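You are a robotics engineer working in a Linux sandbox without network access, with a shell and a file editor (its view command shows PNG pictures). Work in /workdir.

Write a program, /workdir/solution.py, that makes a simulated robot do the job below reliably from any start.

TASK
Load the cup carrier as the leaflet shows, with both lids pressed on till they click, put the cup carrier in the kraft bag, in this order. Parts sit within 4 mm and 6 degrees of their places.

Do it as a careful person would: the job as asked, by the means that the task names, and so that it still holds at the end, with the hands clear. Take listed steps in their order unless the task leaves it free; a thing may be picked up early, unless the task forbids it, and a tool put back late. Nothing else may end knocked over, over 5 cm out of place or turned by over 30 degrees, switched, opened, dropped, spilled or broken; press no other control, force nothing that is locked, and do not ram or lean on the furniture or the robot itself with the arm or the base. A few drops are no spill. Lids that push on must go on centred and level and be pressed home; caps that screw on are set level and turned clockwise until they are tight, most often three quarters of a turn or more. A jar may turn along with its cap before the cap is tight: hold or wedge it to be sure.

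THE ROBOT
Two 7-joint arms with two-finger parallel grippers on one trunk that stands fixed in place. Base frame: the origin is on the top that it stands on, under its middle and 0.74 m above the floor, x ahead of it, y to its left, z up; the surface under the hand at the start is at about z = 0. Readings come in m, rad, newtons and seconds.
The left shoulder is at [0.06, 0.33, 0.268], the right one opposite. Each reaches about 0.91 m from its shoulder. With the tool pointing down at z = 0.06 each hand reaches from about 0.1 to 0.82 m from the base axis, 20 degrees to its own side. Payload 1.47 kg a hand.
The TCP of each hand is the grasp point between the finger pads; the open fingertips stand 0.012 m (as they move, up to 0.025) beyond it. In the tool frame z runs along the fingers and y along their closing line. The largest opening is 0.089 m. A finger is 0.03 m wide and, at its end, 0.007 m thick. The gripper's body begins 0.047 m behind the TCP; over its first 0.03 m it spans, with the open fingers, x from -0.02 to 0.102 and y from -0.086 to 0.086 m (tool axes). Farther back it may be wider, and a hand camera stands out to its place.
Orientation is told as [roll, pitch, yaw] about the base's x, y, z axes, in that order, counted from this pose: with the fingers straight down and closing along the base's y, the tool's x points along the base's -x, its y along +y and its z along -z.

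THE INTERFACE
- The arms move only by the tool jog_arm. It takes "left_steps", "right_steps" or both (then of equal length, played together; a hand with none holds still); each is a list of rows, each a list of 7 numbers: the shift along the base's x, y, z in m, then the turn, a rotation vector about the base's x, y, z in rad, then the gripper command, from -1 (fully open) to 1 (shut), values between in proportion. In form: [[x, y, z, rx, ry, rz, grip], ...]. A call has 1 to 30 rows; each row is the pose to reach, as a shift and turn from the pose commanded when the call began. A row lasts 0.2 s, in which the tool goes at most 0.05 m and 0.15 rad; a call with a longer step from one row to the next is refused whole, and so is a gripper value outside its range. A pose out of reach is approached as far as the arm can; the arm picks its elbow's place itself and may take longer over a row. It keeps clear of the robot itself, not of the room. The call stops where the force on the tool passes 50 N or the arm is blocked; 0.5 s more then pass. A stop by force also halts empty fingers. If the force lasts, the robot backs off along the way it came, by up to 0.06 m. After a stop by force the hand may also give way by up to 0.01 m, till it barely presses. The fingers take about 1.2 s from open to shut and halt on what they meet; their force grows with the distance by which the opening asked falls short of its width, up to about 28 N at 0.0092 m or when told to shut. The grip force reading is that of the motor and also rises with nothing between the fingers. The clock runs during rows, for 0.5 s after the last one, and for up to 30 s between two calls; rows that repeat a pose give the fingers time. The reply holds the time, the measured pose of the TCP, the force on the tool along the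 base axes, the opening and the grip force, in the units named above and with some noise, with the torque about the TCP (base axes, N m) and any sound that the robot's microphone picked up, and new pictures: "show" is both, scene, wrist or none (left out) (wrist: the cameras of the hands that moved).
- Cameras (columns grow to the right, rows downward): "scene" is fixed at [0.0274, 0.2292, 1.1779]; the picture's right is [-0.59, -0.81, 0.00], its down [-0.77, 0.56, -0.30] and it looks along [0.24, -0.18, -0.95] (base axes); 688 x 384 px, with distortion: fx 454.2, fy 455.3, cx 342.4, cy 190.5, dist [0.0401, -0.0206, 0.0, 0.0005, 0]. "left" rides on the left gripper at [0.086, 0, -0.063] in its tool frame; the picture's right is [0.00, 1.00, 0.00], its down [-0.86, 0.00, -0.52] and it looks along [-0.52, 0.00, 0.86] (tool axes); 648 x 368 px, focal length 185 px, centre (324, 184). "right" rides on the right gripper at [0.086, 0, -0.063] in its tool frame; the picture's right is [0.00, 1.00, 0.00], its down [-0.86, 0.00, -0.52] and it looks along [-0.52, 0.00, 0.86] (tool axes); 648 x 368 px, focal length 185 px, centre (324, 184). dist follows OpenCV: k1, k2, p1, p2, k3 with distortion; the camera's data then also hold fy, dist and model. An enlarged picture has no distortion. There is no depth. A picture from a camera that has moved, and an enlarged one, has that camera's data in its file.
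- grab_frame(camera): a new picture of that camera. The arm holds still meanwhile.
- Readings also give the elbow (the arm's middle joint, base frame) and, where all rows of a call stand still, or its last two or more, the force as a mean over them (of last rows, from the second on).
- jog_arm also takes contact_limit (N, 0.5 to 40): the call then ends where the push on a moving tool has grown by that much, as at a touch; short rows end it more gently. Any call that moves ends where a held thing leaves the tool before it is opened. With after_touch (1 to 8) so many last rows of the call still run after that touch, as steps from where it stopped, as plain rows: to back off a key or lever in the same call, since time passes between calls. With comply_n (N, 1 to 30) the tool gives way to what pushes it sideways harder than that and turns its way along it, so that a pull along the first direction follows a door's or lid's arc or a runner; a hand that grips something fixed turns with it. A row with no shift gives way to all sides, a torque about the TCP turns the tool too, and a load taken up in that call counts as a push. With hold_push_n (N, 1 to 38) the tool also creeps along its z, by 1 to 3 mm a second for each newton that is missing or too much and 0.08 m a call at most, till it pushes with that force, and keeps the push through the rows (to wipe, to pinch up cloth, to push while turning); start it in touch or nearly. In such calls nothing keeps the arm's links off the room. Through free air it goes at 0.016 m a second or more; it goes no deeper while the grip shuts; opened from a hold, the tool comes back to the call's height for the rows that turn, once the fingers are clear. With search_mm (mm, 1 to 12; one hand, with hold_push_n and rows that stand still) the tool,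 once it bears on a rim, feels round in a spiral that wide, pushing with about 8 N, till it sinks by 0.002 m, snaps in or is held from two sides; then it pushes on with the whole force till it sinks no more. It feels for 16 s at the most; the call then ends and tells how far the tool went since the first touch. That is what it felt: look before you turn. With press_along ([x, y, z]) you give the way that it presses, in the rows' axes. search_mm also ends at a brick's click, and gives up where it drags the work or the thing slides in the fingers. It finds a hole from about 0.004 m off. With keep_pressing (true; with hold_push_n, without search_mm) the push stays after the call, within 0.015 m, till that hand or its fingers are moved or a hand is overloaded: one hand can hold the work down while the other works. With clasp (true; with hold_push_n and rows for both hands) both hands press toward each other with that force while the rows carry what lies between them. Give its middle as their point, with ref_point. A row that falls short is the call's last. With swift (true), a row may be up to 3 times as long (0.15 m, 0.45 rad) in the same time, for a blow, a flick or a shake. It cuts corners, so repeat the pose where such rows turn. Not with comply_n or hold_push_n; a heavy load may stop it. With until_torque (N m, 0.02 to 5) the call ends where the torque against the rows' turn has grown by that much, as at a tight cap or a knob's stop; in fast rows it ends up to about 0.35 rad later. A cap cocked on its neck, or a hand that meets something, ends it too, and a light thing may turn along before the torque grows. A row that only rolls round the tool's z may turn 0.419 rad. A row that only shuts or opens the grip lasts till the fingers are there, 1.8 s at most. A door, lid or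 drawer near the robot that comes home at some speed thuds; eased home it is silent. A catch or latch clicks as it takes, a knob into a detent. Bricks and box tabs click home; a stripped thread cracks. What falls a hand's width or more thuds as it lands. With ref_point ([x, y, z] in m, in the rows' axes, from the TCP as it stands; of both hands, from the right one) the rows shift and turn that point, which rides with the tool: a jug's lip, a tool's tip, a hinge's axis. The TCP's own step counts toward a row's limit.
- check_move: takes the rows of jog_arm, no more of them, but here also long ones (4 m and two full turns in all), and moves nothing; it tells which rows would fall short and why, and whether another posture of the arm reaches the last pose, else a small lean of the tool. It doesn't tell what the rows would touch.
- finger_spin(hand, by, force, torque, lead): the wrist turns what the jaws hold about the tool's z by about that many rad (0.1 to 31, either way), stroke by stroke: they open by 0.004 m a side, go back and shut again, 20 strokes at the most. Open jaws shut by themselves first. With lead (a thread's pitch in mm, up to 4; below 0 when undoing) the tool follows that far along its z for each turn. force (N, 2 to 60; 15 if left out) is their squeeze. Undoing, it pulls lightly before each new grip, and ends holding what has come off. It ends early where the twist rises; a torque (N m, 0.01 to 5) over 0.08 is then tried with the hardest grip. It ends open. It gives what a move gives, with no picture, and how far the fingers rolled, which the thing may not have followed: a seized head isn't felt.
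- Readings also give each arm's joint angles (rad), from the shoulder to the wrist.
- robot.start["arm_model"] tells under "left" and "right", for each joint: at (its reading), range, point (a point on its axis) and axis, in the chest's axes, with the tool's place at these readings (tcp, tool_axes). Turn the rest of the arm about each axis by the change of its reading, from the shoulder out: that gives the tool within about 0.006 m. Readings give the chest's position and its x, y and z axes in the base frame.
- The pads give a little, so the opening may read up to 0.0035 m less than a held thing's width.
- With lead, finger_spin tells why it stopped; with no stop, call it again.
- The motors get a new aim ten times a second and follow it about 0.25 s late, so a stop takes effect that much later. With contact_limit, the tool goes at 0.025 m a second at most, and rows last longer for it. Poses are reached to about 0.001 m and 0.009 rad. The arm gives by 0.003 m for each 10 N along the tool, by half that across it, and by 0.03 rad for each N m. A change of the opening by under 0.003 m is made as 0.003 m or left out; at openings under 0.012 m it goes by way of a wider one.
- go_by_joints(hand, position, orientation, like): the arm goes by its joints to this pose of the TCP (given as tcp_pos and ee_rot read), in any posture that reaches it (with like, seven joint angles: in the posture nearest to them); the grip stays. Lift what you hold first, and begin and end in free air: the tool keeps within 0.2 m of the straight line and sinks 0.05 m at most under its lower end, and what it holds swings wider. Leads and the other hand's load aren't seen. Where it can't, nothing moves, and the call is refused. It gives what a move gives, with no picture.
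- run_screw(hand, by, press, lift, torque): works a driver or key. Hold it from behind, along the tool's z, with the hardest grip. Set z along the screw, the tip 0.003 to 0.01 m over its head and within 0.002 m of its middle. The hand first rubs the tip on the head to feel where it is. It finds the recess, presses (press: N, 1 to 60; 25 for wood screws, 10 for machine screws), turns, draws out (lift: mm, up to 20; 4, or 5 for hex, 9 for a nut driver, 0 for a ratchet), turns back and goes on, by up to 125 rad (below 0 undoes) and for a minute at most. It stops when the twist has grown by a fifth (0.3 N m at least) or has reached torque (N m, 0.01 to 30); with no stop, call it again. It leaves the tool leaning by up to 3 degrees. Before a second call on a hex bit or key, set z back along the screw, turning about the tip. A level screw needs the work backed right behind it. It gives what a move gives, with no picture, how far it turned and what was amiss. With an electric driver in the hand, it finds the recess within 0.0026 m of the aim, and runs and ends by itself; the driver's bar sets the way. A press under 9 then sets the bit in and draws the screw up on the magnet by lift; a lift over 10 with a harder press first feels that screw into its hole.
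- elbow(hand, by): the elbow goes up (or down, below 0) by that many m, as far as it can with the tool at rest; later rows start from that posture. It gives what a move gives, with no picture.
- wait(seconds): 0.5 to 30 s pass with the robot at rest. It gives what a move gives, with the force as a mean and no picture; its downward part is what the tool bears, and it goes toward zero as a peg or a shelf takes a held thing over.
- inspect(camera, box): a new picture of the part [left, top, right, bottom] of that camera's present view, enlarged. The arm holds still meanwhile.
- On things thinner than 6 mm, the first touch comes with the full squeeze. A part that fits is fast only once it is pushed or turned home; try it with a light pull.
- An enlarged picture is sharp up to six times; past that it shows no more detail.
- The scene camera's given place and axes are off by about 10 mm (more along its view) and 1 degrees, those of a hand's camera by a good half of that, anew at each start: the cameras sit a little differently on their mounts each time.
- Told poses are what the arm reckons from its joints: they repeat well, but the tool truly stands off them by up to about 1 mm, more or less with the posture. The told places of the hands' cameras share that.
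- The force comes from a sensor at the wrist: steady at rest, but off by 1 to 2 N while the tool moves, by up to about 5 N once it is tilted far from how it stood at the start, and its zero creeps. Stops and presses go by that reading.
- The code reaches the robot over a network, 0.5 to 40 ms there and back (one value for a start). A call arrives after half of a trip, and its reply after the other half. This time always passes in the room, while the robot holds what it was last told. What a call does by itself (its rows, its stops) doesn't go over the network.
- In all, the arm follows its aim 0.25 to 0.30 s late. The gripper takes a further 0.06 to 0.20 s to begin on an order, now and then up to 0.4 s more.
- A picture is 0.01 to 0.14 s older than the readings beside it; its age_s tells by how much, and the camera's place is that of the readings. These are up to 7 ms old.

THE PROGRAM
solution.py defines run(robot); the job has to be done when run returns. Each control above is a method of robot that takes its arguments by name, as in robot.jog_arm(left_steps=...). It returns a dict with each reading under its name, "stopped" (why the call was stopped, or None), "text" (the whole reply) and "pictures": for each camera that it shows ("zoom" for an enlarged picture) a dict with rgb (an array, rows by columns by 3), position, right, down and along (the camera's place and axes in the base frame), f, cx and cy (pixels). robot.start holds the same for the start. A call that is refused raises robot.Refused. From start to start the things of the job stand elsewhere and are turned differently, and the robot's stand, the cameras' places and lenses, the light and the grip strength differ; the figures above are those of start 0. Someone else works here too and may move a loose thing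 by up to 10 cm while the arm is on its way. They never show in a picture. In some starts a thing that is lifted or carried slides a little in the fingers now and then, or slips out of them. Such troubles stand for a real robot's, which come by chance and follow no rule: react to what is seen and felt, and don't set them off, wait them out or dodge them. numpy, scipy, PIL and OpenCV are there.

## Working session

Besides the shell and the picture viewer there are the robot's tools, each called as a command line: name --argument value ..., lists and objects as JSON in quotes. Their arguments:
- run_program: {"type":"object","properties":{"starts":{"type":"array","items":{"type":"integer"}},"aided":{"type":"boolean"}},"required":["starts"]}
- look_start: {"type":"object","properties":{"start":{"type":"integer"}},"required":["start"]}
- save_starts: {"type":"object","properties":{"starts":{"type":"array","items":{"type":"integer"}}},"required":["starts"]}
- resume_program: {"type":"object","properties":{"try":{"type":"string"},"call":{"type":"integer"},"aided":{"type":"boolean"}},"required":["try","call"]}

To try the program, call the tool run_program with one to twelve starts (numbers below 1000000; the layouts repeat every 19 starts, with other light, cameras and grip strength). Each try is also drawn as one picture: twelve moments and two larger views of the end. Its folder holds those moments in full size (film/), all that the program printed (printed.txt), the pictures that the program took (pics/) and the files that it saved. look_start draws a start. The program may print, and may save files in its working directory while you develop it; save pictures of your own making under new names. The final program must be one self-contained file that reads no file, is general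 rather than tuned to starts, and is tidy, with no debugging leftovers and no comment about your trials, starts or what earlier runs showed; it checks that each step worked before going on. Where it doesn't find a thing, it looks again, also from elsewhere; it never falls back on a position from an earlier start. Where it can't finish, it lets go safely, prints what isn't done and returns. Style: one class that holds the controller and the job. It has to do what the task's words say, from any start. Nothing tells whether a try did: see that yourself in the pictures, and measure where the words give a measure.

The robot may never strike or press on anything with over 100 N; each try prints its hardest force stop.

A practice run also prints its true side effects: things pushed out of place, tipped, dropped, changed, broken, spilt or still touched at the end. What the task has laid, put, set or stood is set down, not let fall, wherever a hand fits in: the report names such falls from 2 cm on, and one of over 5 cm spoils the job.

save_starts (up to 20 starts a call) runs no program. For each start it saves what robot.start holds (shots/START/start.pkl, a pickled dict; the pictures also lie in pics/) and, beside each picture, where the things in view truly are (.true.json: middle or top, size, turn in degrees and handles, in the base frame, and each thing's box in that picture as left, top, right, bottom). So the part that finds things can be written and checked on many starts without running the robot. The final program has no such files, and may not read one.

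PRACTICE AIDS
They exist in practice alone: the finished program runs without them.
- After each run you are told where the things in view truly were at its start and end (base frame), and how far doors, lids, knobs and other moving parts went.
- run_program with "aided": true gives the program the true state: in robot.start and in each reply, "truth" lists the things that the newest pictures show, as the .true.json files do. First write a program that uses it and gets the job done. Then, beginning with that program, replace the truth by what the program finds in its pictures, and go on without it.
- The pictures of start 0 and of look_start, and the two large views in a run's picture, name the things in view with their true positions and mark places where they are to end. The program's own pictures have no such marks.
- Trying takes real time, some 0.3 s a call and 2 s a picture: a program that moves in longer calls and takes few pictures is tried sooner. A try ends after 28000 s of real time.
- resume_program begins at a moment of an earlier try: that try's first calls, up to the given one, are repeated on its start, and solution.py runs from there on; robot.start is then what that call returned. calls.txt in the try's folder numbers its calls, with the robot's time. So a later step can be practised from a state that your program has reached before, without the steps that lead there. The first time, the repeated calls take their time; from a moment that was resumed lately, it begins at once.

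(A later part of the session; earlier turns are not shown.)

```bash
cd /workdir; cat src/40_plan.py src/50_see.py
```

```text
    # ------------------------------------------------------------------------------ planning

    @staticmethod
    def hand_room(tools, opening, rise, solids):
        """For each tool pose, the least gap between the hand and the solids on its way straight up."""
        cloud = np.vstack([HAND_SKIN, skin(fingers(opening), 0.012)])
        near = [solid for solid in solids if distance(tools[0, :3, 3] + np.outer((0, 0.1, 0.2), Z), [solid]).min() < 0.3]
        points = cloud @ np.swapaxes(tools[:, :3, :3], 1, 2) + tools[:, None, :3, 3]
        gaps = [distance(points + Z * up, near).min(1) for up in np.linspace(0, rise, 4) ** 2 / rise]
        return np.min(gaps + [points[:, :len(HAND_SKIN), 2].min(1)], 0)

    def station(self, hand, thing, frames, way, opening, solids, path=None):
        """The best tool pose for holding a thing in one of these frames and the posture above it, or None.

        The tool comes straight down, unless a path of shifts from that pose is given. The margin runs
        from 0, where something may be grazed, by TIGHT, where it only just clears, to 1 for ample room.
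        """
        arm, tools, rise = self.arms[hand], frames @ way.tool, max(headroom(thing.kind, frames[0]), 0.05)
        tips = tools[:, 2, 3] + (tools[:, 2, :3] @ skin(fingers(opening), 0.1).T).min(1)
        tools = tools[(np.abs(tools[:, 2, 1]) < 0.3) & (tools[:, 2, 2] < 0.05) & (tips > -0.0005)]
        offset = frames[0, :3, 3] - arm.shoulder
        if not len(tools) or np.hypot(*offset[:2]) > 0.72 + 0.25 * np.hypot(*tools[0, :2, 2]):
            return None
        # The fingers come as close to what a lying thing rests on as the thing's own underside.
        room = self.hand_room(pose(Z * 0.004 * (lean(frames[0]) > 1)) @ tools, opening, rise, solids)
        margin = np.interp(room, (-0.002, 0.003, 0.015), (0, TIGHT, 1))
        for side, tool in self.failures:
            alike = (np.linalg.norm(tools[:, :3, 3] - tool[:3, 3], axis=1) < 0.03) & (np.linalg.norm(turn_between(tool, tools), axis=1) < 0.5)
            margin = np.where(alike & (side == hand), margin / 3 - 0.05, margin)
        seeds = [[-SIDE[hand] * np.arctan2(offset[1], offset[0]) - swivel, -0.3, swivel, 1.9, 0, 1.5, roll]
                 for swivel, roll in ((0, -1.6), (0, 1.6), (0.6, -1.5), (-0.6, -1.5), (0.6, 1.5), (-0.6, 1.5))]
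        tools, margin = np.repeat(tools, len(seeds), 0), np.repeat(margin, len(seeds))
        postures = above = np.resize(seeds, (len(tools), 7))
        load = self.load_beads(thing, way) - [0, 0, 0, 0.025]
        for step, shift in enumerate(np.linspace(Z * rise, 0, 5) if path is None else path):
            keep = margin > 0
            if not keep.any():
                return None
            tools, margin, above = tools[keep], margin[keep], above[keep]
            postures, good = self.solve(hand, pose(shift) @ tools, postures[keep], 6 if step else 25)
            if not step:
                above = postures
            slack = np.minimum(np.minimum(postures - arm.low, arm.high - postures).min(1), postures[:, 3] - 0.5)
            gaps = np.minimum(self.robot_gap(hand, postures, opening, load, arm.other),
                              self.room_gap(hand, postures, opening, solids + [TABLE], last_link=6))
            margin = np.min([margin, good * np.interp(slack, (0.05, 0.2), (0, 1)), np.interp(gaps, (0.01, 0.017, 0.042), (0, TIGHT, 1))], 0)
        merit = np.sqrt(margin) - 0.3 * (margin < TIGHT) - 0.1 * np.abs(above[:, [2, 4]]).sum(1) - 0.01 * np.abs(above[:, 6])
        best = np.argmax(merit - (margin <= 0))
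        return SimpleNamespace(margin=margin[best], merit=merit[best], tool=tools[best], above=above[best]) if margin[best] > 0 else None

    def picks(self, thing, spins=None):
        """The hands, holds and stations that can take a thing up, plainest holds first."""
        if thing is self.held:
            yield self.working, self.way, SimpleNamespace(merit=1, margin=1)
            return
        solids = self.obstacles(thing)
        spins = SPINS.get(thing.kind, ROUND)[:1 if thing.kind == "carrier" else None] if spins is None else spins
        if thing.kind in REVERSIBLE and lean(thing.frame) > 1.3:
            spins = np.concatenate([spins, spins @ about(Z * REVERSIBLE[thing.kind] / 2, X * np.pi)])
        frames = steadied(thing.frame, HOLDS[thing.kind][0].point) @ spins
        for way in HOLDS[thing.kind] if lean(thing.frame) < 0.85 else SIDE_HOLDS.get(thing.kind, []):
            for hand in (self.working, OTHER[self.working]):
                pick = self.station(hand, thing, frames, way, way.spread, solids)
                if pick:
                    yield hand, way, pick

    def best_pick(self, thing, spins=None):
        """A plan only to grip a thing, or None."""
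        plans = [SimpleNamespace(thing=thing, hand=hand, way=way, pick=pick) for hand, way, pick in self.picks(thing, spins)]
        return max(plans, key=lambda plan: plan.pick.merit - plan.way.cost + 0.2 * (plan.hand == self.working), default=None)

    def plan(self, thing, seats, picks, spins=None):
        """The best of these picks that also brings the thing to one of the seats, or None."""
        solids, best = self.obstacles(thing, any(seat.entry is not None for seat in seats)), None
        spins = SPINS.get(thing.kind, ROUND) if spins is None else spins
        for hand, way, pick in picks:
            handicap = way.cost + 0.1 * (hand != self.working)
            if best and best.merit > 0.95 - way.cost:
                break
            for seat in seats:
                if not best or pick.merit - handicap > best.merit:
                    place = self.station(hand, thing, seat.frame @ spins, way, way.width + RELEASE, solids, seat.entry)
                    merit = place and 0.75 * min(pick.merit, place.merit) + 0.25 * max(pick.merit, place.merit) - handicap
                    if place and (not best or merit > best.merit):
                        best = SimpleNamespace(merit=merit, margin=min(pick.margin, place.margin), thing=thing, hand=hand,
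                                               way=way, pick=pick, place=place, seat=seat)
        return best

    def feet(self):
        """The solids on which the arms and the mast stand."""
        spots = [(arm.shoulder * [1, 1, 0], 0.065) for arm in self.arms.values()] + [(-0.01 * X, 0.04)]
        return [solid for spot, radius in spots for solid in placed(pose(spot), [post(radius, -0.1, 0.4)])]

    def clutter(self, thing):
        """All that takes up room on the table but this thing, the robot included."""
        bag = placed(self.all("bag")[0].frame, [block((-0.09, 0.09), (-0.13, 0.13), (0, 0.15))])
        return self.obstacles(thing) + self.feet() + bag + [block((-0.15, 0.06), (-0.05, 0.05), (0, 0.4))]

    def free_spots(self, thing, hand):
        """Frames on the table where a thing has room and this hand can work on it, the roomiest first."""
        grid = np.stack(np.meshgrid(np.arange(-0.2, 0.7, 0.02), np.arange(-0.8, 0.8, 0.02), [0]), -1).reshape(-1, 3)
        grid = grid[self.ground.find_simplex(grid[:, :2]) >= 0]
        spins, probes = ROUND[:1], np.array([(0, 0, 0.01, 0.06), (0, 0, 0.2, 0.08)])
        if thing.kind == "carrier":
            spins, probes = ROUND, np.array([(x, y, 0.01, 0.03) for x in np.linspace(-0.08, 0.08, 6) for y in (-0.04, 0, 0.04)]
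                                            + [(x, y, 0.2, 0.08) for x in (-0.07, 0, 0.07) for y in (-0.02, 0.05)])
        frames = np.array([pose(point) @ spins for point in grid]).reshape(-1, 4, 4)
        points = probes[:, :3] @ np.swapaxes(frames[:, :3, :3], 1, 2) + frames[:, None, :3, 3]
        room = (distance(points, self.clutter(thing)) - probes[:, 3]).min(1)
        reach = {side: np.linalg.norm(frames[:, :2, 3] - arm.shoulder[:2], axis=1) for side, arm in self.arms.items()}
        merit = np.minimum(room, 0.03) - 0.1 * np.abs(reach[hand] - 0.38) - 0.05 * np.maximum(reach[OTHER[hand]] - 0.55, 0)
        merit[room < 0] = -np.inf
        while np.isfinite(merit.max()):
            frame = frames[np.argmax(merit)]
            yield frame
            merit[(np.linalg.norm(frames[:, :2, 3] - frame[:2, 3], axis=1) < 0.06) & (frames[:, :3, 0] @ frame[:3, 0] > 0.8)] = -np.inf

    def plan_shift(self, thing, picks, part=None, lying=False):
        """A plan that brings a thing to a free spot, or None.

        If a part is given, it has to be one after which that part can be loaded, or stood up if it lies.
        """
        with thing.imagined(pose(-Z)):
            wanted = picks if part in (None, thing) or not picks else list(self.picks(part))
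        spots = islice(self.free_spots(thing, max(wanted, key=lambda pick: pick[2].merit)[0]), 5 if lying else 14) if wanted else ()
        for spot, rest in product(spots, ROUND[::4] @ FALLEN[thing.kind][0][0] if lying else ROUND[:1]):
            shift = self.plan(thing, [Thing(thing.kind, spot @ rest)], picks, ROUND[:1 if thing.kind == "carrier" else None])
            if shift and part:
                with thing.imagined(shift.place.tool @ np.linalg.inv(shift.way.tool)):
                    stands = islice(self.free_spots(part, shift.hand), 2 * (lean(part.frame) > 0.15 and part.kind != "straw"))
                    then = self.plan(part, self.seats(part) + [Thing(part.kind, stand) for stand in stands], self.picks(part))
            if shift and (not part or then and then.margin > 1.9 * TIGHT):
                return shift
        return None

    def moves(self, part):
        """Plans that seat a part, then such that shift it, the carrier or a neighbour so that it can be seated."""
        thing, carrier = self.held or part, self.all("carrier")[0]
        if thing is part:
            yield self.plan(part, self.seats(part), self.picks(part))
        picks, fallen = list(self.picks(thing)), lean(thing.frame) > 0.15
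        if picks and not (self.held or fallen or part is carrier):
            yield self.plan_shift(carrier, list(self.picks(carrier)), part)
        if thing.kind != "straw":
            yield self.plan_shift(thing, picks, part)
            yield (fallen or self.held) and self.plan_shift(thing, picks)
        if fallen and thing.kind in SIDE_HOLDS:
            yield self.plan_shift(thing, picks, thing, lying=True)
        for other in [] if self.held else self.things:
            if other.kind in HOLDS and other is not part and not other.base and np.linalg.norm(other.frame[:2, 3] - part.frame[:2, 3]) < 0.25:
                yield self.plan_shift(other, list(self.picks(other)), part)

    def plan_push(self, thing):
        """The hand, its way and station, and the shift by which shut fingers can push a thing to a roomier place; or None."""
        points, clutter, solids = moved(thing.frame, SKINS[thing.kind]), self.clutter(thing), self.obstacles(thing)
        middle, centre, own = points.mean(0) * [1, 1, 0], self.ground.points.mean(0), placed(thing.frame, SOLIDS[thing.kind])

        def merit(shift):
            reach = min(np.linalg.norm((middle + shift - arm.shoulder)[:2]) for arm in self.arms.values())
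            return min(distance(middle + shift + Z * 0.02, clutter), 0.1) - 0.4 * max(abs(reach - 0.43) - 0.12, 0) - 0.05 * np.linalg.norm(shift)

        for shift in sorted(np.vstack([length * ROUND[:, :3, 0] for length in (0.05, 0.1)]), key=merit, reverse=True):
            free = distance(points + np.linspace(0, shift, 6)[:, None], clutter).min(1)
            inward = self.ground.find_simplex((middle + shift)[:2]) >= 0 or shift[:2] @ unit(centre - middle[:2]) > 0.03
            if not inward or free.min() < min(free[0], 0.004) - 0.001:
                continue
            ahead, stroke = unit(shift), shift + 0.015 * unit(shift)
            rays = middle + Z * 0.005 + np.outer((0, 0.012, -0.012, 0.022, -0.022), np.cross(Z, ahead)) - np.arange(0, 0.15, 0.003)[:, None, None] * ahead
            starts = rays[len(rays) - np.argmax(distance(rays, own)[::-1] < 0.022, 0) - 1, range(5)] * [1, 1, 0]
            frames = np.concatenate([pose(start, Z * np.arctan2(*ahead[1::-1])) @ ROUND[::2] for start in starts])
            swept = [solid for share in (0, 0.5, 1) for solid in placed(pose(-share * stroke), solids)] + own
            for way, hand in product(PUSHES, (self.working, OTHER[self.working])):
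                tips = np.array([moved(frame @ way.tool, skin(fingers(0)[::4], 0.004)) + 0.025 * ahead for frame in frames])
                meeting = distance(tips, own).min(1) < -0.003
                station = meeting.any() and self.station(hand, thing, frames[meeting], way, 0, swept, [Z * 0.27, Z * 0.14, Z * 0, stroke / 2, stroke])
                if station:
                    return SimpleNamespace(hand=hand, way=way, station=station, stroke=stroke, shift=shift)
        return None

    def next_move(self, part):
        """The first move toward seating a part that has some room to spare, else the roomiest, else None."""
        tight = []
        for plan in filter(None, self.moves(part)):
            if plan.margin > (1 if self.held else 1.7) * TIGHT:
                return plan
            tight.append(plan)
        return max(tight, key=lambda plan: min(plan.margin, TIGHT), default=None)

    # ------------------------------------------------------------------------------ cameras

    def camera(self, view):
        mount = self.mounts[view.hand]
        return view.told @ pose(mount[:3], mount[3:])

    def project(self, view, points):
        """Pixels and depths of points."""
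        camera = self.camera(view)
        local = (points - camera[:3, 3]) @ camera[:3, :3]
        return view.focal * local[..., :2] / np.maximum(local[..., 2:], 1e-3) + view.centre, local[..., 2]

    def calibrate(self, hand, views):
        """Find how a camera truly sits on its hand: the rays to a feature in two pictures have to meet."""
        sift, matcher, pairs = cv2.SIFT_create(500, contrastThreshold=0.015, enable_precise_upscale=True), cv2.BFMatcher(), []
        for view in views:
            if view.features is None:
                grey = (255 * (cv2.cvtColor(view.rgb, cv2.COLOR_RGB2GRAY) / 255) ** 0.6).astype(np.uint8)
                keys, codes = sift.detectAndCompute(grey, None)
                view.features = np.array([(*(key.pt - view.centre) / view.focal, 1) for key in keys]), codes
        for (i, one), (j, two) in combinations(enumerate(view.features for view in views), 2):
            if min(len(one[0]), len(two[0])) > 2:
                pairs += [(i, j, *one[0][best.queryIdx], *two[0][best.trainIdx])
                          for best, second in matcher.knnMatch(one[1], two[1], k=2) if best.distance < 0.72 * second.distance]
        pairs, told = np.array(pairs).reshape(-1, 8), np.array([view.told for view in views])
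        pairs = pairs[np.abs(pairs[:, 2:4] - pairs[:, 5:7]).max(1) > 0.02]

        def misses(mount):
            one, two = (told @ pose(mount[:3], mount[3:]))[pairs[:, :2].T.astype(int)]
            rays = [np.einsum("nij,nj->ni", camera[:, :3, :3], ray) for camera, ray in ((one, pairs[:, 2:5]), (two, pairs[:, 5:]))]
            base, normal = two[:, :3, 3] - one[:, :3, 3], np.cross(*rays)
            lines = [np.einsum("nij,ni->nj", camera[:, :3, :2], np.cross(base, ray)) for camera, ray in zip((two, one), rays)]
            depth = (np.cross(base, rays[1]) * normal).sum(1) / (normal ** 2).sum(1)
            return views[0].focal * (base * normal).sum(1) / np.linalg.norm(np.hstack(lines), axis=1), one[:, 2, 3] + depth * rays[0][:, 2]

        mount = np.zeros(6)
        miss, height = misses(mount)
        pairs = pairs[(np.abs(miss) < 20) & (height > -0.9) & (height < 0.28)]
        for scale in (5, 2, 1, 0.5):
            mount = least_squares(lambda mount: np.r_[misses(mount)[0], 40 * mount], mount, loss="cauchy", f_scale=scale, x_scale=0.01).x
        self.mounts[hand] = mount
        return np.count_nonzero(np.abs(misses(mount)[0]) < 1)

    # ------------------------------------------------------------------------------ measuring

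    def edges_in(self, view, kind, frame, others):
        """The edges that a view can show of a thing in this frame, past the other solids."""
        eye = self.camera(view)[:3, 3]
        local = moved(np.linalg.inv(frame), eye)
        edges, own = facing_edges(kind, local), SOLIDS[kind] if local[2] > 0 else []
        if kind == "napkin" and self.holds(kind):
            squeezed = self.way.tool[:3, 1]
            edges["point"] -= np.outer(edges["point"] @ squeezed, squeezed) * (1 - self.way.gripped / (self.way.width + 0.001))
        pixels, depth = self.project(view, moved(frame, edges["point"]))
        edges = edges[(depth > 0.03) & (depth < 0.6) & (np.abs(pixels - view.size / 2) < view.size / 2 - 4).all(1)]
        for solids, grown in ((placed(frame, own), -0.0052), (others + view.jaws, 0.001)):
            if len(edges):
                edges = edges[~hidden(moved(frame, edges["point"]), eye, solids, grown)]
        rays, centres = moved(frame, edges["point"]) - eye, view.body[:, :3] - eye
        nearest = np.clip(centres @ rays.T / (rays ** 2).sum(1), 0, 1)[..., None] * rays
        return edges[(np.linalg.norm(nearest - centres[:, None], axis=2) > view.body[:, 3:]).all(0)]

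    def match(self, view, edges, reach):
        """For each edge point, the nearest step in the picture across it.

        Gives how far off it is in pixels, its contrast from 0 to 1, and the pixels per m by which a
        shift of the point, along each base axis, moves it that way.
        """
        pixels, depth = self.project(view, edges["point"])
        axes = self.camera(view)[:3, :3]
        effect = (view.focal * axes.T[:2] - (pixels - view.centre)[:, :, None] * axes.T[2]) / depth[:, None, None]
        across = unit(np.einsum("nij,nj->ni", effect, edges["tangent"]))[:, ::-1] * [1, -1]
        across *= np.sign(np.einsum("ni,nij,nj->n", across, effect, edges["rise"]))[:, None]
        span = max(reach * view.focal / depth.mean(), 1.5)
        step = max(span / 10, 0.6)
        offsets = step * np.arange(-int(span / step) - 5, int(span / step) + 6)
        grid = (pixels[:, None] + offsets[:, None] * across[:, None]).astype(np.float32)
        along = across[:, None, ::-1].astype(np.float32) * np.float32([1, -1])
        colours = np.mean([cv2.remap(view.rgb, grid + aside * along, None, cv2.INTER_LINEAR, borderMode=cv2.BORDER_REPLICATE)
                           for aside in (-1, 0, 1)], 0)
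        slope = gaussian_filter1d(np.einsum("nkc,nc->nk", colours, edges["tone"]), 1.3, order=1) * 5 / (colours.mean((1, 2))[:, None] + 15)
        slope = np.maximum(slope, -slope * edges["flip"][:, None])
        before, middle, after = slope[:, :-2], slope[:, 1:-1], slope[:, 2:]
        merit = np.tanh(2 * middle) * (middle >= before) * (middle > after) * np.exp(-0.7 * (offsets[1:-1] / span) ** 2)
        best = np.arange(len(edges)), merit.argmax(1)
        shift = 0.5 * (after - before)[best] / np.maximum((2 * middle - before - after)[best], 1e-9)
        found = merit[best] > 0
        return (offsets[1:-1][best[1]] + step * shift) * found, np.tanh(2 * middle[best]) * found, np.einsum("ni,nij->nj", across, effect)

    @staticmethod
    def settle(effects, misses, weights, scale, leeway, offset):
        """The change that best removes the misses, outliers aside, within a leeway about an earlier value."""
        change, scale = np.zeros(len(leeway)), np.maximum(scale, 0.35)
        for ease in (3, 2, 1.4, 1, 1):
            trust = weights / (1 + ((misses - effects @ change) / (ease * scale)) ** 2) ** 2 / scale ** 2
            change = np.linalg.solve(effects.T * trust @ effects + np.diag(leeway ** -2.0), effects.T * trust @ misses - offset / leeway ** 2)
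        return change

    def sightings(self, thing, views):
        """The views that show a thing, each with the edges that it shows."""
        others = [solid for other in self.things if other is not thing for solid in placed(other.frame, SOLIDS[other.kind])]
        return [(view, edges) for view in views for edges in [self.edges_in(view, thing.kind, thing.frame, others)] if len(edges) > 4]

    def shown(self, thing, views):
        """The share of a thing's edges that the best of the views shows."""
        return max((len(edges) for _, edges in self.sightings(thing, views)), default=0) / len(EDGES[thing.kind])

    def evidence(self, frame, sightings, reach):
        """The points, misses, contrasts and effects of all edges seen of a thing in this frame."""
        parts = [(edges["point"], *self.match(view, edges, reach)) for view, own in sightings for edges in [turned(frame, own)]]
        return [np.concatenate(column) for column in zip(*parts)]

    def fit(self, thing, views, reach, leeway=STANDING, axes=np.eye(3)):
        """Move a thing to where the views show it, from at most reach away; gives how well they agree, 0 to 1.

        The leeway tells how freely it may shift along and turn about each of the axes.
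        """
        frame, total, sightings = thing.frame, np.zeros(6), self.sightings(thing, views)
        if sum(len(edges) for _, edges in sightings) < 12:
            return 0.0
        for reach in np.geomspace(reach, 0.0015, 3 + int(reach > 0.005) + int(reach > 0.015)):
            points, misses, contrasts, effects = self.evidence(frame, sightings, reach)
            pivot, density = points.mean(0), np.linalg.norm(effects, axis=1)
            effects = np.c_[effects @ axes, np.cross(points - pivot, effects) @ axes]
            change = self.settle(effects, misses, contrasts, 0.25 * reach * density, leeway, total)
            frame, total = pose(pivot + axes @ change[:3], axes @ change[3:]) @ pose(-pivot) @ frame, total + change
        thing.frame = frame
        return float(np.mean(contrasts * (np.abs(misses - effects @ change) < np.maximum(0.0012 * density, 0.8))))

    def fit_from(self, thing, starts, views, *settings):
        """Fit a thing from each of several (handicap, frame) and keep the best, not merely the most hidden; gives its score."""
        fits = []
        for handicap, thing.frame in starts:
            fits.append((self.shown(thing, views) ** 0.5, self.fit(thing, views, *settings) - handicap, thing.frame))
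        _, score, thing.frame = max(fits, key=lambda fit: fit[0] * fit[1])
        return score

    def locate(self, thing, views, reach, leeway=STANDING):
        """Fit a thing near its last frame; a straw may have tipped in its hole since."""
        starts, pivot = [(0, thing.frame)], Z * 0.025
        if thing.kind == "straw" and thing.base:
            upright = steadied(thing.frame, pivot)
            starts += [(0.02, upright)] + [(0.04, upright @ about(pivot, tip * spin[:3, 0])) for tip in (0.05, 0.09) for spin in ROUND[::2]]
        return self.fit_from(thing, starts, views, reach, SEATED if thing.socketed else leeway)

    def refine_mount(self, hand, views):
        """Correct a camera's mount by the edges of the known things."""
        effects, misses, contrasts = [], [], []
        for thing in self.things:
            for view, edges in self.sightings(thing, [view for view in views if view.hand == hand and thing.kind not in ("bag", "leaflet")]):
                points, miss, contrast, effect = self.evidence(thing.frame, [(view, edges)], 0.003)
                camera = self.camera(view)
                effects += list(-np.c_[effect @ camera[:3, :3], np.cross(points - camera[:3, 3], effect) @ camera[:3, :3]])
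                misses, contrasts = misses + list(miss), contrasts + list(contrast)
        if effects:
            self.mounts[hand] += self.settle(np.array(effects), np.array(misses), np.array(contrasts), 0.6, np.repeat([0.0003, 0.0006], 3), 0)

    # ------------------------------------------------------------------------------ searching

    def slopes(self, views, corner, cells, cell, height, tone):
        """How a tone changes along x and y on a level grid, as a mean over the views."""
        sums, x, y = np.zeros((3, *cells), np.float32), *(corner[k] + cell * np.arange(cells[k], dtype=np.float32) for k in (0, 1))
        for view in views:
            camera = self.camera(view)
            lens = np.array([[view.focal, 0, view.centre[0]], [0, view.focal, view.centre[1]], Z])
            mapping = lens @ camera[:3, :3].T @ np.c_[cell * Y, cell * X, np.r_[corner, height] - camera[:3, 3]]
            above_fingers = view.rgb[:max(int(view.centre[1] + 0.316 * view.focal), 1)]
            plane = cv2.warpPerspective(cv2.cvtColor(above_fingers, cv2.COLOR_RGB2RGBA), mapping, tuple(cells[::-1]),
                                        flags=cv2.INTER_LINEAR | cv2.WARP_INVERSE_MAP).astype(np.float32)
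            mixed = cv2.GaussianBlur(cv2.transform(plane, np.array([[*tone, 0], [1 / 3, 1 / 3, 1 / 3, 0], [0, 0, 0, 1 / 255]])), (5, 5), 0.9)
            mixed, level, inside = cv2.split(mixed)
            slope = np.array([cv2.Sobel(mixed, -1, *order) for order in ((0, 1), (1, 0))]) / (level + 15)
            rise = np.float32(camera[2, 3] - height)
            span = np.sqrt((x[:, None] - np.float32(camera[0, 3])) ** 2 + (y - np.float32(camera[1, 3])) ** 2 + rise ** 2)
            ahead = np.add.outer(mapping[2, 1] * np.arange(cells[0]), mapping[2, 0] * np.arange(cells[1])) > 0.03 - mapping[2, 2]
            weight = (cv2.erode(inside, None) > 0.999) * ahead * rise / span * np.minimum(0.35 / span, 1) ** 2
            sums[:2] += slope * (weight / np.sqrt(1 + (slope ** 2).sum(0)))
            sums[2] += weight
        return sums[:2] / (sums[2] + 0.4)

    def candidates(self, kind, views, low, high, rests):
        """Where between two corners the views look most like such a thing in each of the rests: (likeness, frame)."""
        shapes = [turned(rest, facing_edges(kind, moved(np.linalg.inv(rest), Z * 0.4)) if lean(rest) else np.concatenate(CURVES[kind][0]))
                  for rest in rests]
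        size = max(np.linalg.norm(shape["point"][:, :2], axis=1).max() for shape in shapes)
        cell = 0.002 if size < 0.09 else 0.003 if size < 0.13 else 0.006
        border, cells, fields, found = int(size / cell) + 2, ((np.array(high) - low) / cell).astype(int), {}, []
        for rest, edges in zip(rests, shapes):
            step = 0.005 if lean(rest) else 0.001
            levels = [(round(point[2] / step) * step, tuple(tone)) for point, tone in zip(edges["point"], edges["tone"])]
            for level in set(levels) - set(fields):
                fields[level] = self.slopes(views, np.subtract(low, border * cell), cells + 2 * border, cell, *level)
            best, yaws = np.zeros((2, *cells), np.float32)
            turns = 360 if lean(rest) or kind in ("carrier", "leaflet") else 180 if kind in ("stand", "bag", "napkin") else 1
            for yaw in np.radians(np.arange(0, turns, 4)):
                score, shape = np.zeros(cells, np.float32), turned(pose(turn=Z * yaw), edges)
                for (i, j), rise, level in zip(np.rint(shape["point"][:, :2] / cell).astype(int) + border, unit(shape["rise"][:, :2]), levels):
                    for slope, share in zip(fields[level], rise):
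                        cv2.scaleAdd(slope[i:i + cells[0], j:j + cells[1]], share / len(edges), score, score)
                yaws[score > best] = yaw
                best = np.maximum(best, score)
            peaks = np.argwhere((best == maximum_filter(best, int(max(size * (not lean(rest)), 0.02) / cell))) & (best > 0.02))
            found += [(best[tuple(peak)], pose((*(low + cell * peak), 0), Z * yaws[tuple(peak)]) @ rest)
                      for peak in sorted(peaks, key=lambda peak: -best[tuple(peak)])[:6]]
        return found
```

```bash
cd /workdir; cat src/60_find.py
```

```text
    def find(self, kind, views, low, high, rests=ROUND[:1], leeway=STANDING):
        """What the views show of a kind between two corners, clear of the known things: (score, frame), the surest first."""
        solids, found = [solid for other in self.things for solid in placed(other.frame, SOLIDS[other.kind])] + self.feet(), []
        cores = np.array([at[:3, 3] for at, _, _ in SOLIDS[kind]])
        for likeness, frame in sorted(self.candidates(kind, views, low, high, rests), key=lambda entry: -entry[0])[:40]:
            thing = Thing(kind, frame)
            if self.fit(thing, views, 0.02 if kind in ("leaflet", "bag") else 0.006, leeway) < SURE:
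                continue
            score = self.fit(thing, views, 0.004, leeway)
            if kind == "bag" and thing.frame[0, 0] < 0:
                thing.frame = thing.frame @ ROUND[12]
            # A thing that is propped up may have one end in a hole.
            sunk = np.mean(distance(moved(thing.frame, SKINS[kind]), solids) < -0.004) > 0.3 * (leeway is PROPPED)
            apart = distance(moved(thing.frame, cores), solids).min() > 0.003 and moved(thing.frame, EDGES[kind]["point"])[:, 2].min() > -0.004
            if score > SURE and apart and not sunk and self.shown(thing, views) > 0.15:
                found.append((score * likeness ** 0.5, score, thing.frame))
        return [(score, frame) for _, score, frame in sorted(found, key=lambda entry: -entry[0])]

    def redness(self, cup, views):
        """How much redder than green the dot on a cup looks."""
        values = []
        for view in views:
            pixels, depth = self.project(view, moved(cup.frame, np.array([(0, 0, 0.115), (0.015, 0, 0.115)])))
            if depth[0] > 0.05 and (np.abs(pixels - view.size / 2) < view.size / 2 - 2).all():
                dot, white = view.rgb[tuple(np.rint(pixels).astype(int).T[::-1])] + 10.0
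                values.append(RED @ (dot / white))
        return np.median(values)

    # ------------------------------------------------------------------------------ looking

    def look(self):
        hand = self.working
        self.call("wait", seconds=0.5)
        covers = [self.spheres(side, self.joints(side), OPEN) for side in SIDE]
        body = np.vstack([MAST] + [np.c_[centres[0], radii][links < 7] for centres, radii, links in covers])
        jaws = placed(self.tool(hand), fingers(self.reply[hand + "_grip_width"]))
        return View(hand, self.robot.grab_frame(camera=hand)["pictures"][hand], self.tool(hand), jaws, body)

    def close_up(self, view, points, border=10):
        """An enlarged picture of these points from where a view was just taken."""
        pixels, _ = self.project(view, points)
        low, high = np.clip([pixels.min(0) - border, pixels.max(0) + border], 0, view.size)
        half = np.maximum((high - low) / 2, view.size / 10)
        middle = np.clip((low + high) / 2, half, view.size - half)
        box = np.r_[middle - half, middle + half].astype(int).tolist()
        return View(view.hand, self.robot.inspect(camera=view.hand, box=box)["pictures"]["zoom"], view.tool, view.jaws, view.body)

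    def sweep(self, hand, spot, detail=None):
        """Views from all round a spot on the table, and if some points are given close-ups of them too."""
        self.use(hand)
        postures, views = [], []
        for k in range(5):
            stance = pose(Z * 0.34, Y * 0.25 * (k % 3 - 1)) @ DOWN
            if self.held:
                stance = pose((0, 0.2 if self.held.kind == "carrier" else 0.05, headroom(self.held.kind, np.eye(4)))) @ self.way.tool
            posture = self.plain_posture(hand, pose((*spot, 0), Z * (0.4 * np.pi * k + 3 * spot[1])) @ stance)
            if posture is not None and self.transit_gap(hand, posture[None])[0] > 0:
                postures.append(posture)
        for posture in sorted(postures, key=lambda posture: posture[6], reverse=bool(self.joints(hand)[6] > 0)):
            if self.travel(hand, posture):
                views.append(self.look())
                if detail is not None:
                    views.append(self.close_up(views[-1], detail))
        return views

    def survey(self):
        """Calibrate both cameras and find all things, looking from more spots until none is missing or in doubt."""
        views, near = [], np.array([-0.15, -0.75])
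        for hand, spots in SPOTS.items():
            own = self.sweep(hand, spots[0]) + self.sweep(hand, spots[1])
            if self.calibrate(hand, own) < 40:
                raise Unfinished(f"the {hand} camera shows too little to be calibrated")
            views += own
        self.things = [Thing("leaflet", frame) for _, frame in self.find("leaflet", views, near, (0.8, 0.9))[:1]]
        for more, sure in (([("left", 2), ("left", 3)], 0.42), ([("left", 4), ("right", 3), ("right", 2), ("right", 4)], SURE)):
            views += [view for hand, number in more for view in self.sweep(hand, SPOTS[hand][number])]
            self.things = []
            for kind, count in COUNTS.items():
                found = self.find(kind, views, near, (0.8 if kind == "leaflet" else 0.62, 0.85))
                for score, frame in found:
                    apart = all(np.linalg.norm(frame[:2, 3] - other.frame[:2, 3]) > 0.02 for other in self.all(kind))
                    if apart and len(self.all(kind)) < count and score > sure:
                        self.things.append(Thing(kind, frame))
            missing = [kind for kind, count in COUNTS.items() if len(self.all(kind)) < count]
            if not missing:
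                break
        else:
            raise Unfinished("these are not to be seen: " + ", ".join(missing))
        stand = self.all("stand")[0]
        stocks = [[Thing(kind, turn @ pose(place), stand) for kind, place in STOCK] for turn in ROUND[::12]]
        self.things += max(stocks, key=lambda stock: sum(self.fit(thing, views, 0.004, SEATED) for thing in stock))
        for _ in range(2):
            for hand in SIDE:
                self.refine_mount(hand, views)
            for thing in self.things:
                self.locate(thing, views, 0.004)
        for cup, colour in zip(sorted(self.all("cup"), key=lambda cup: self.redness(cup, views)), ("green", "red")):
            cup.colour = colour
        self.ground = Delaunay(np.vstack([moved(thing.frame, SKINS[thing.kind])[:, :2] for thing in self.things if thing.kind != "leaflet"]))

    def confirm(self, thing, views, reach, leeway=STANDING):
        """Fit a thing to views if they agree with it; tells False where they should show it and do not."""
        before, shown = thing.place, self.shown(thing, views)
        if self.locate(thing, views, reach, leeway) > SURE - 0.08 * (thing.kind == "bag"):
            return True
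        thing.place = before
        return shown < 0.25 or thing in self.vouched

    def watch(self, thing):
        """Measure a thing from where the hand stands, and see that those around it are still in place."""
        view, missing = self.look(), []
        for other in self.things:
            if not (other.base or other.kind == "leaflet" or other is self.held or np.linalg.norm(other.frame[:2, 3] - thing.frame[:2, 3]) > 0.3):
                before = other.place
                if not self.confirm(other, [view], 0.006):
                    missing.append(other)
                if not thing.rests_on(other) or other.kind == "bag" and other is not thing:
                    other.place = before
        if missing:
            raise Missing(*missing)
        if thing.kind == "bag":
            return view
        before, points = thing.frame, moved(thing.frame, SKINS[thing.kind])
        close = self.close_up(view, points[points[:, 2] < 0.06] if thing.kind == "carrier" else points)
        if not self.confirm(thing, [close], 0.004, NEARBY):
            raise Missing(thing)
        if not thing.socketed:
            # Its height is known, so a seeming change of height is the camera's error along the line of sight.
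            camera = self.camera(view)
            sight = points.mean(0) - camera[:3, 3]
            error = sight * (thing.frame[2, 3] - before[2, 3]) / min(sight[2], -0.03)
            thing.frame = pose(-error) @ thing.frame
            if abs(before[2, 3]) < 0.001:
                self.mounts[view.hand][:3] -= 0.4 * np.clip(error @ camera[:3, :3], -0.002, 0.002)
        return view

    def check_load(self, thing, views):
        """See that the parts that go along with a thing are still in their places."""
        missing = [part for part in self.things if part.base is thing and not self.confirm(part, views, 0.004)]
        if missing:
            raise Missing(*missing)

    def search(self, thing, views, spot, radius):
        """The ways in which a thing seems to rest near a spot: (score, frame)."""
        everything, self.things = self.things, [other for other in self.things if not other.rests_on(thing)]
        flat, propped = FALLEN.get(thing.kind, ([], []))
        found = self.find(thing.kind, views, spot - radius, spot + radius, [np.eye(4)] + flat)
        if propped and radius < 0.2:
            found += [(score - 0.05, frame) for score, frame in self.find(thing.kind, views, spot - radius, spot + radius, propped, PROPPED)]
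        self.things = everything
        return found

    def find_again(self, thing):
        """Look for a thing from all round its last place, and from farther spots if need be; tells whether it is seen."""
        last, spot, views, found = thing.frame, moved(thing.frame, SKINS[thing.kind]).mean(0)[:2], [], [(0, None)]
        hands = [self.working] if self.held else sorted(SIDE, key=lambda side: np.linalg.norm(spot - self.arms[side].shoulder[:2]))
        home = self.arms[hands[0]].shoulder[:2] + (0.25, 0)
        lookouts = [(hands[0], spot + share * (home - spot), spot, radius) for share, radius in ((0, 0.15), (0.5, 0.19))]
        lookouts += sorted(((hand, np.array(far), np.array(far), 0.25) for hand in hands for far in SPOTS[hand]),
                           key=lambda lookout: np.linalg.norm(lookout[1] - spot))[:0 if thing.base and thing.base.kind != "stand" else None]
        self.vouched.append(thing)
        for number, (hand, stance, middle, radius) in enumerate(lookouts):
            views = views[-6:] + self.sweep(hand, stance, moved(pose((*middle, 0)), 0.8 * radius * ROUND[:, :3, 0]))
            if len(views) < 6:
                continue
            for _ in range(3):
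                self.refine_mount(hand, views)
            stays = self.locate(thing, views, 0.006)
            found += self.search(thing, views, middle, radius) if stays < 0.55 else []
            score, frame = max(found, key=lambda entry: entry[0])
            if score > max(stays + 0.08, 0.57 - 0.015 * number if thing.kind in FALLEN else SURE + 0.1):
                backward = thing.kind == "stand" and frame[:3, 0] @ last[:3, 0] < 0
                thing.base, thing.place = None, frame @ ROUND[12 * backward]
            elif stays < SURE + 0.07:
                thing.frame = last
                continue
            self.check_load(thing, views)
            return True
        return False
```

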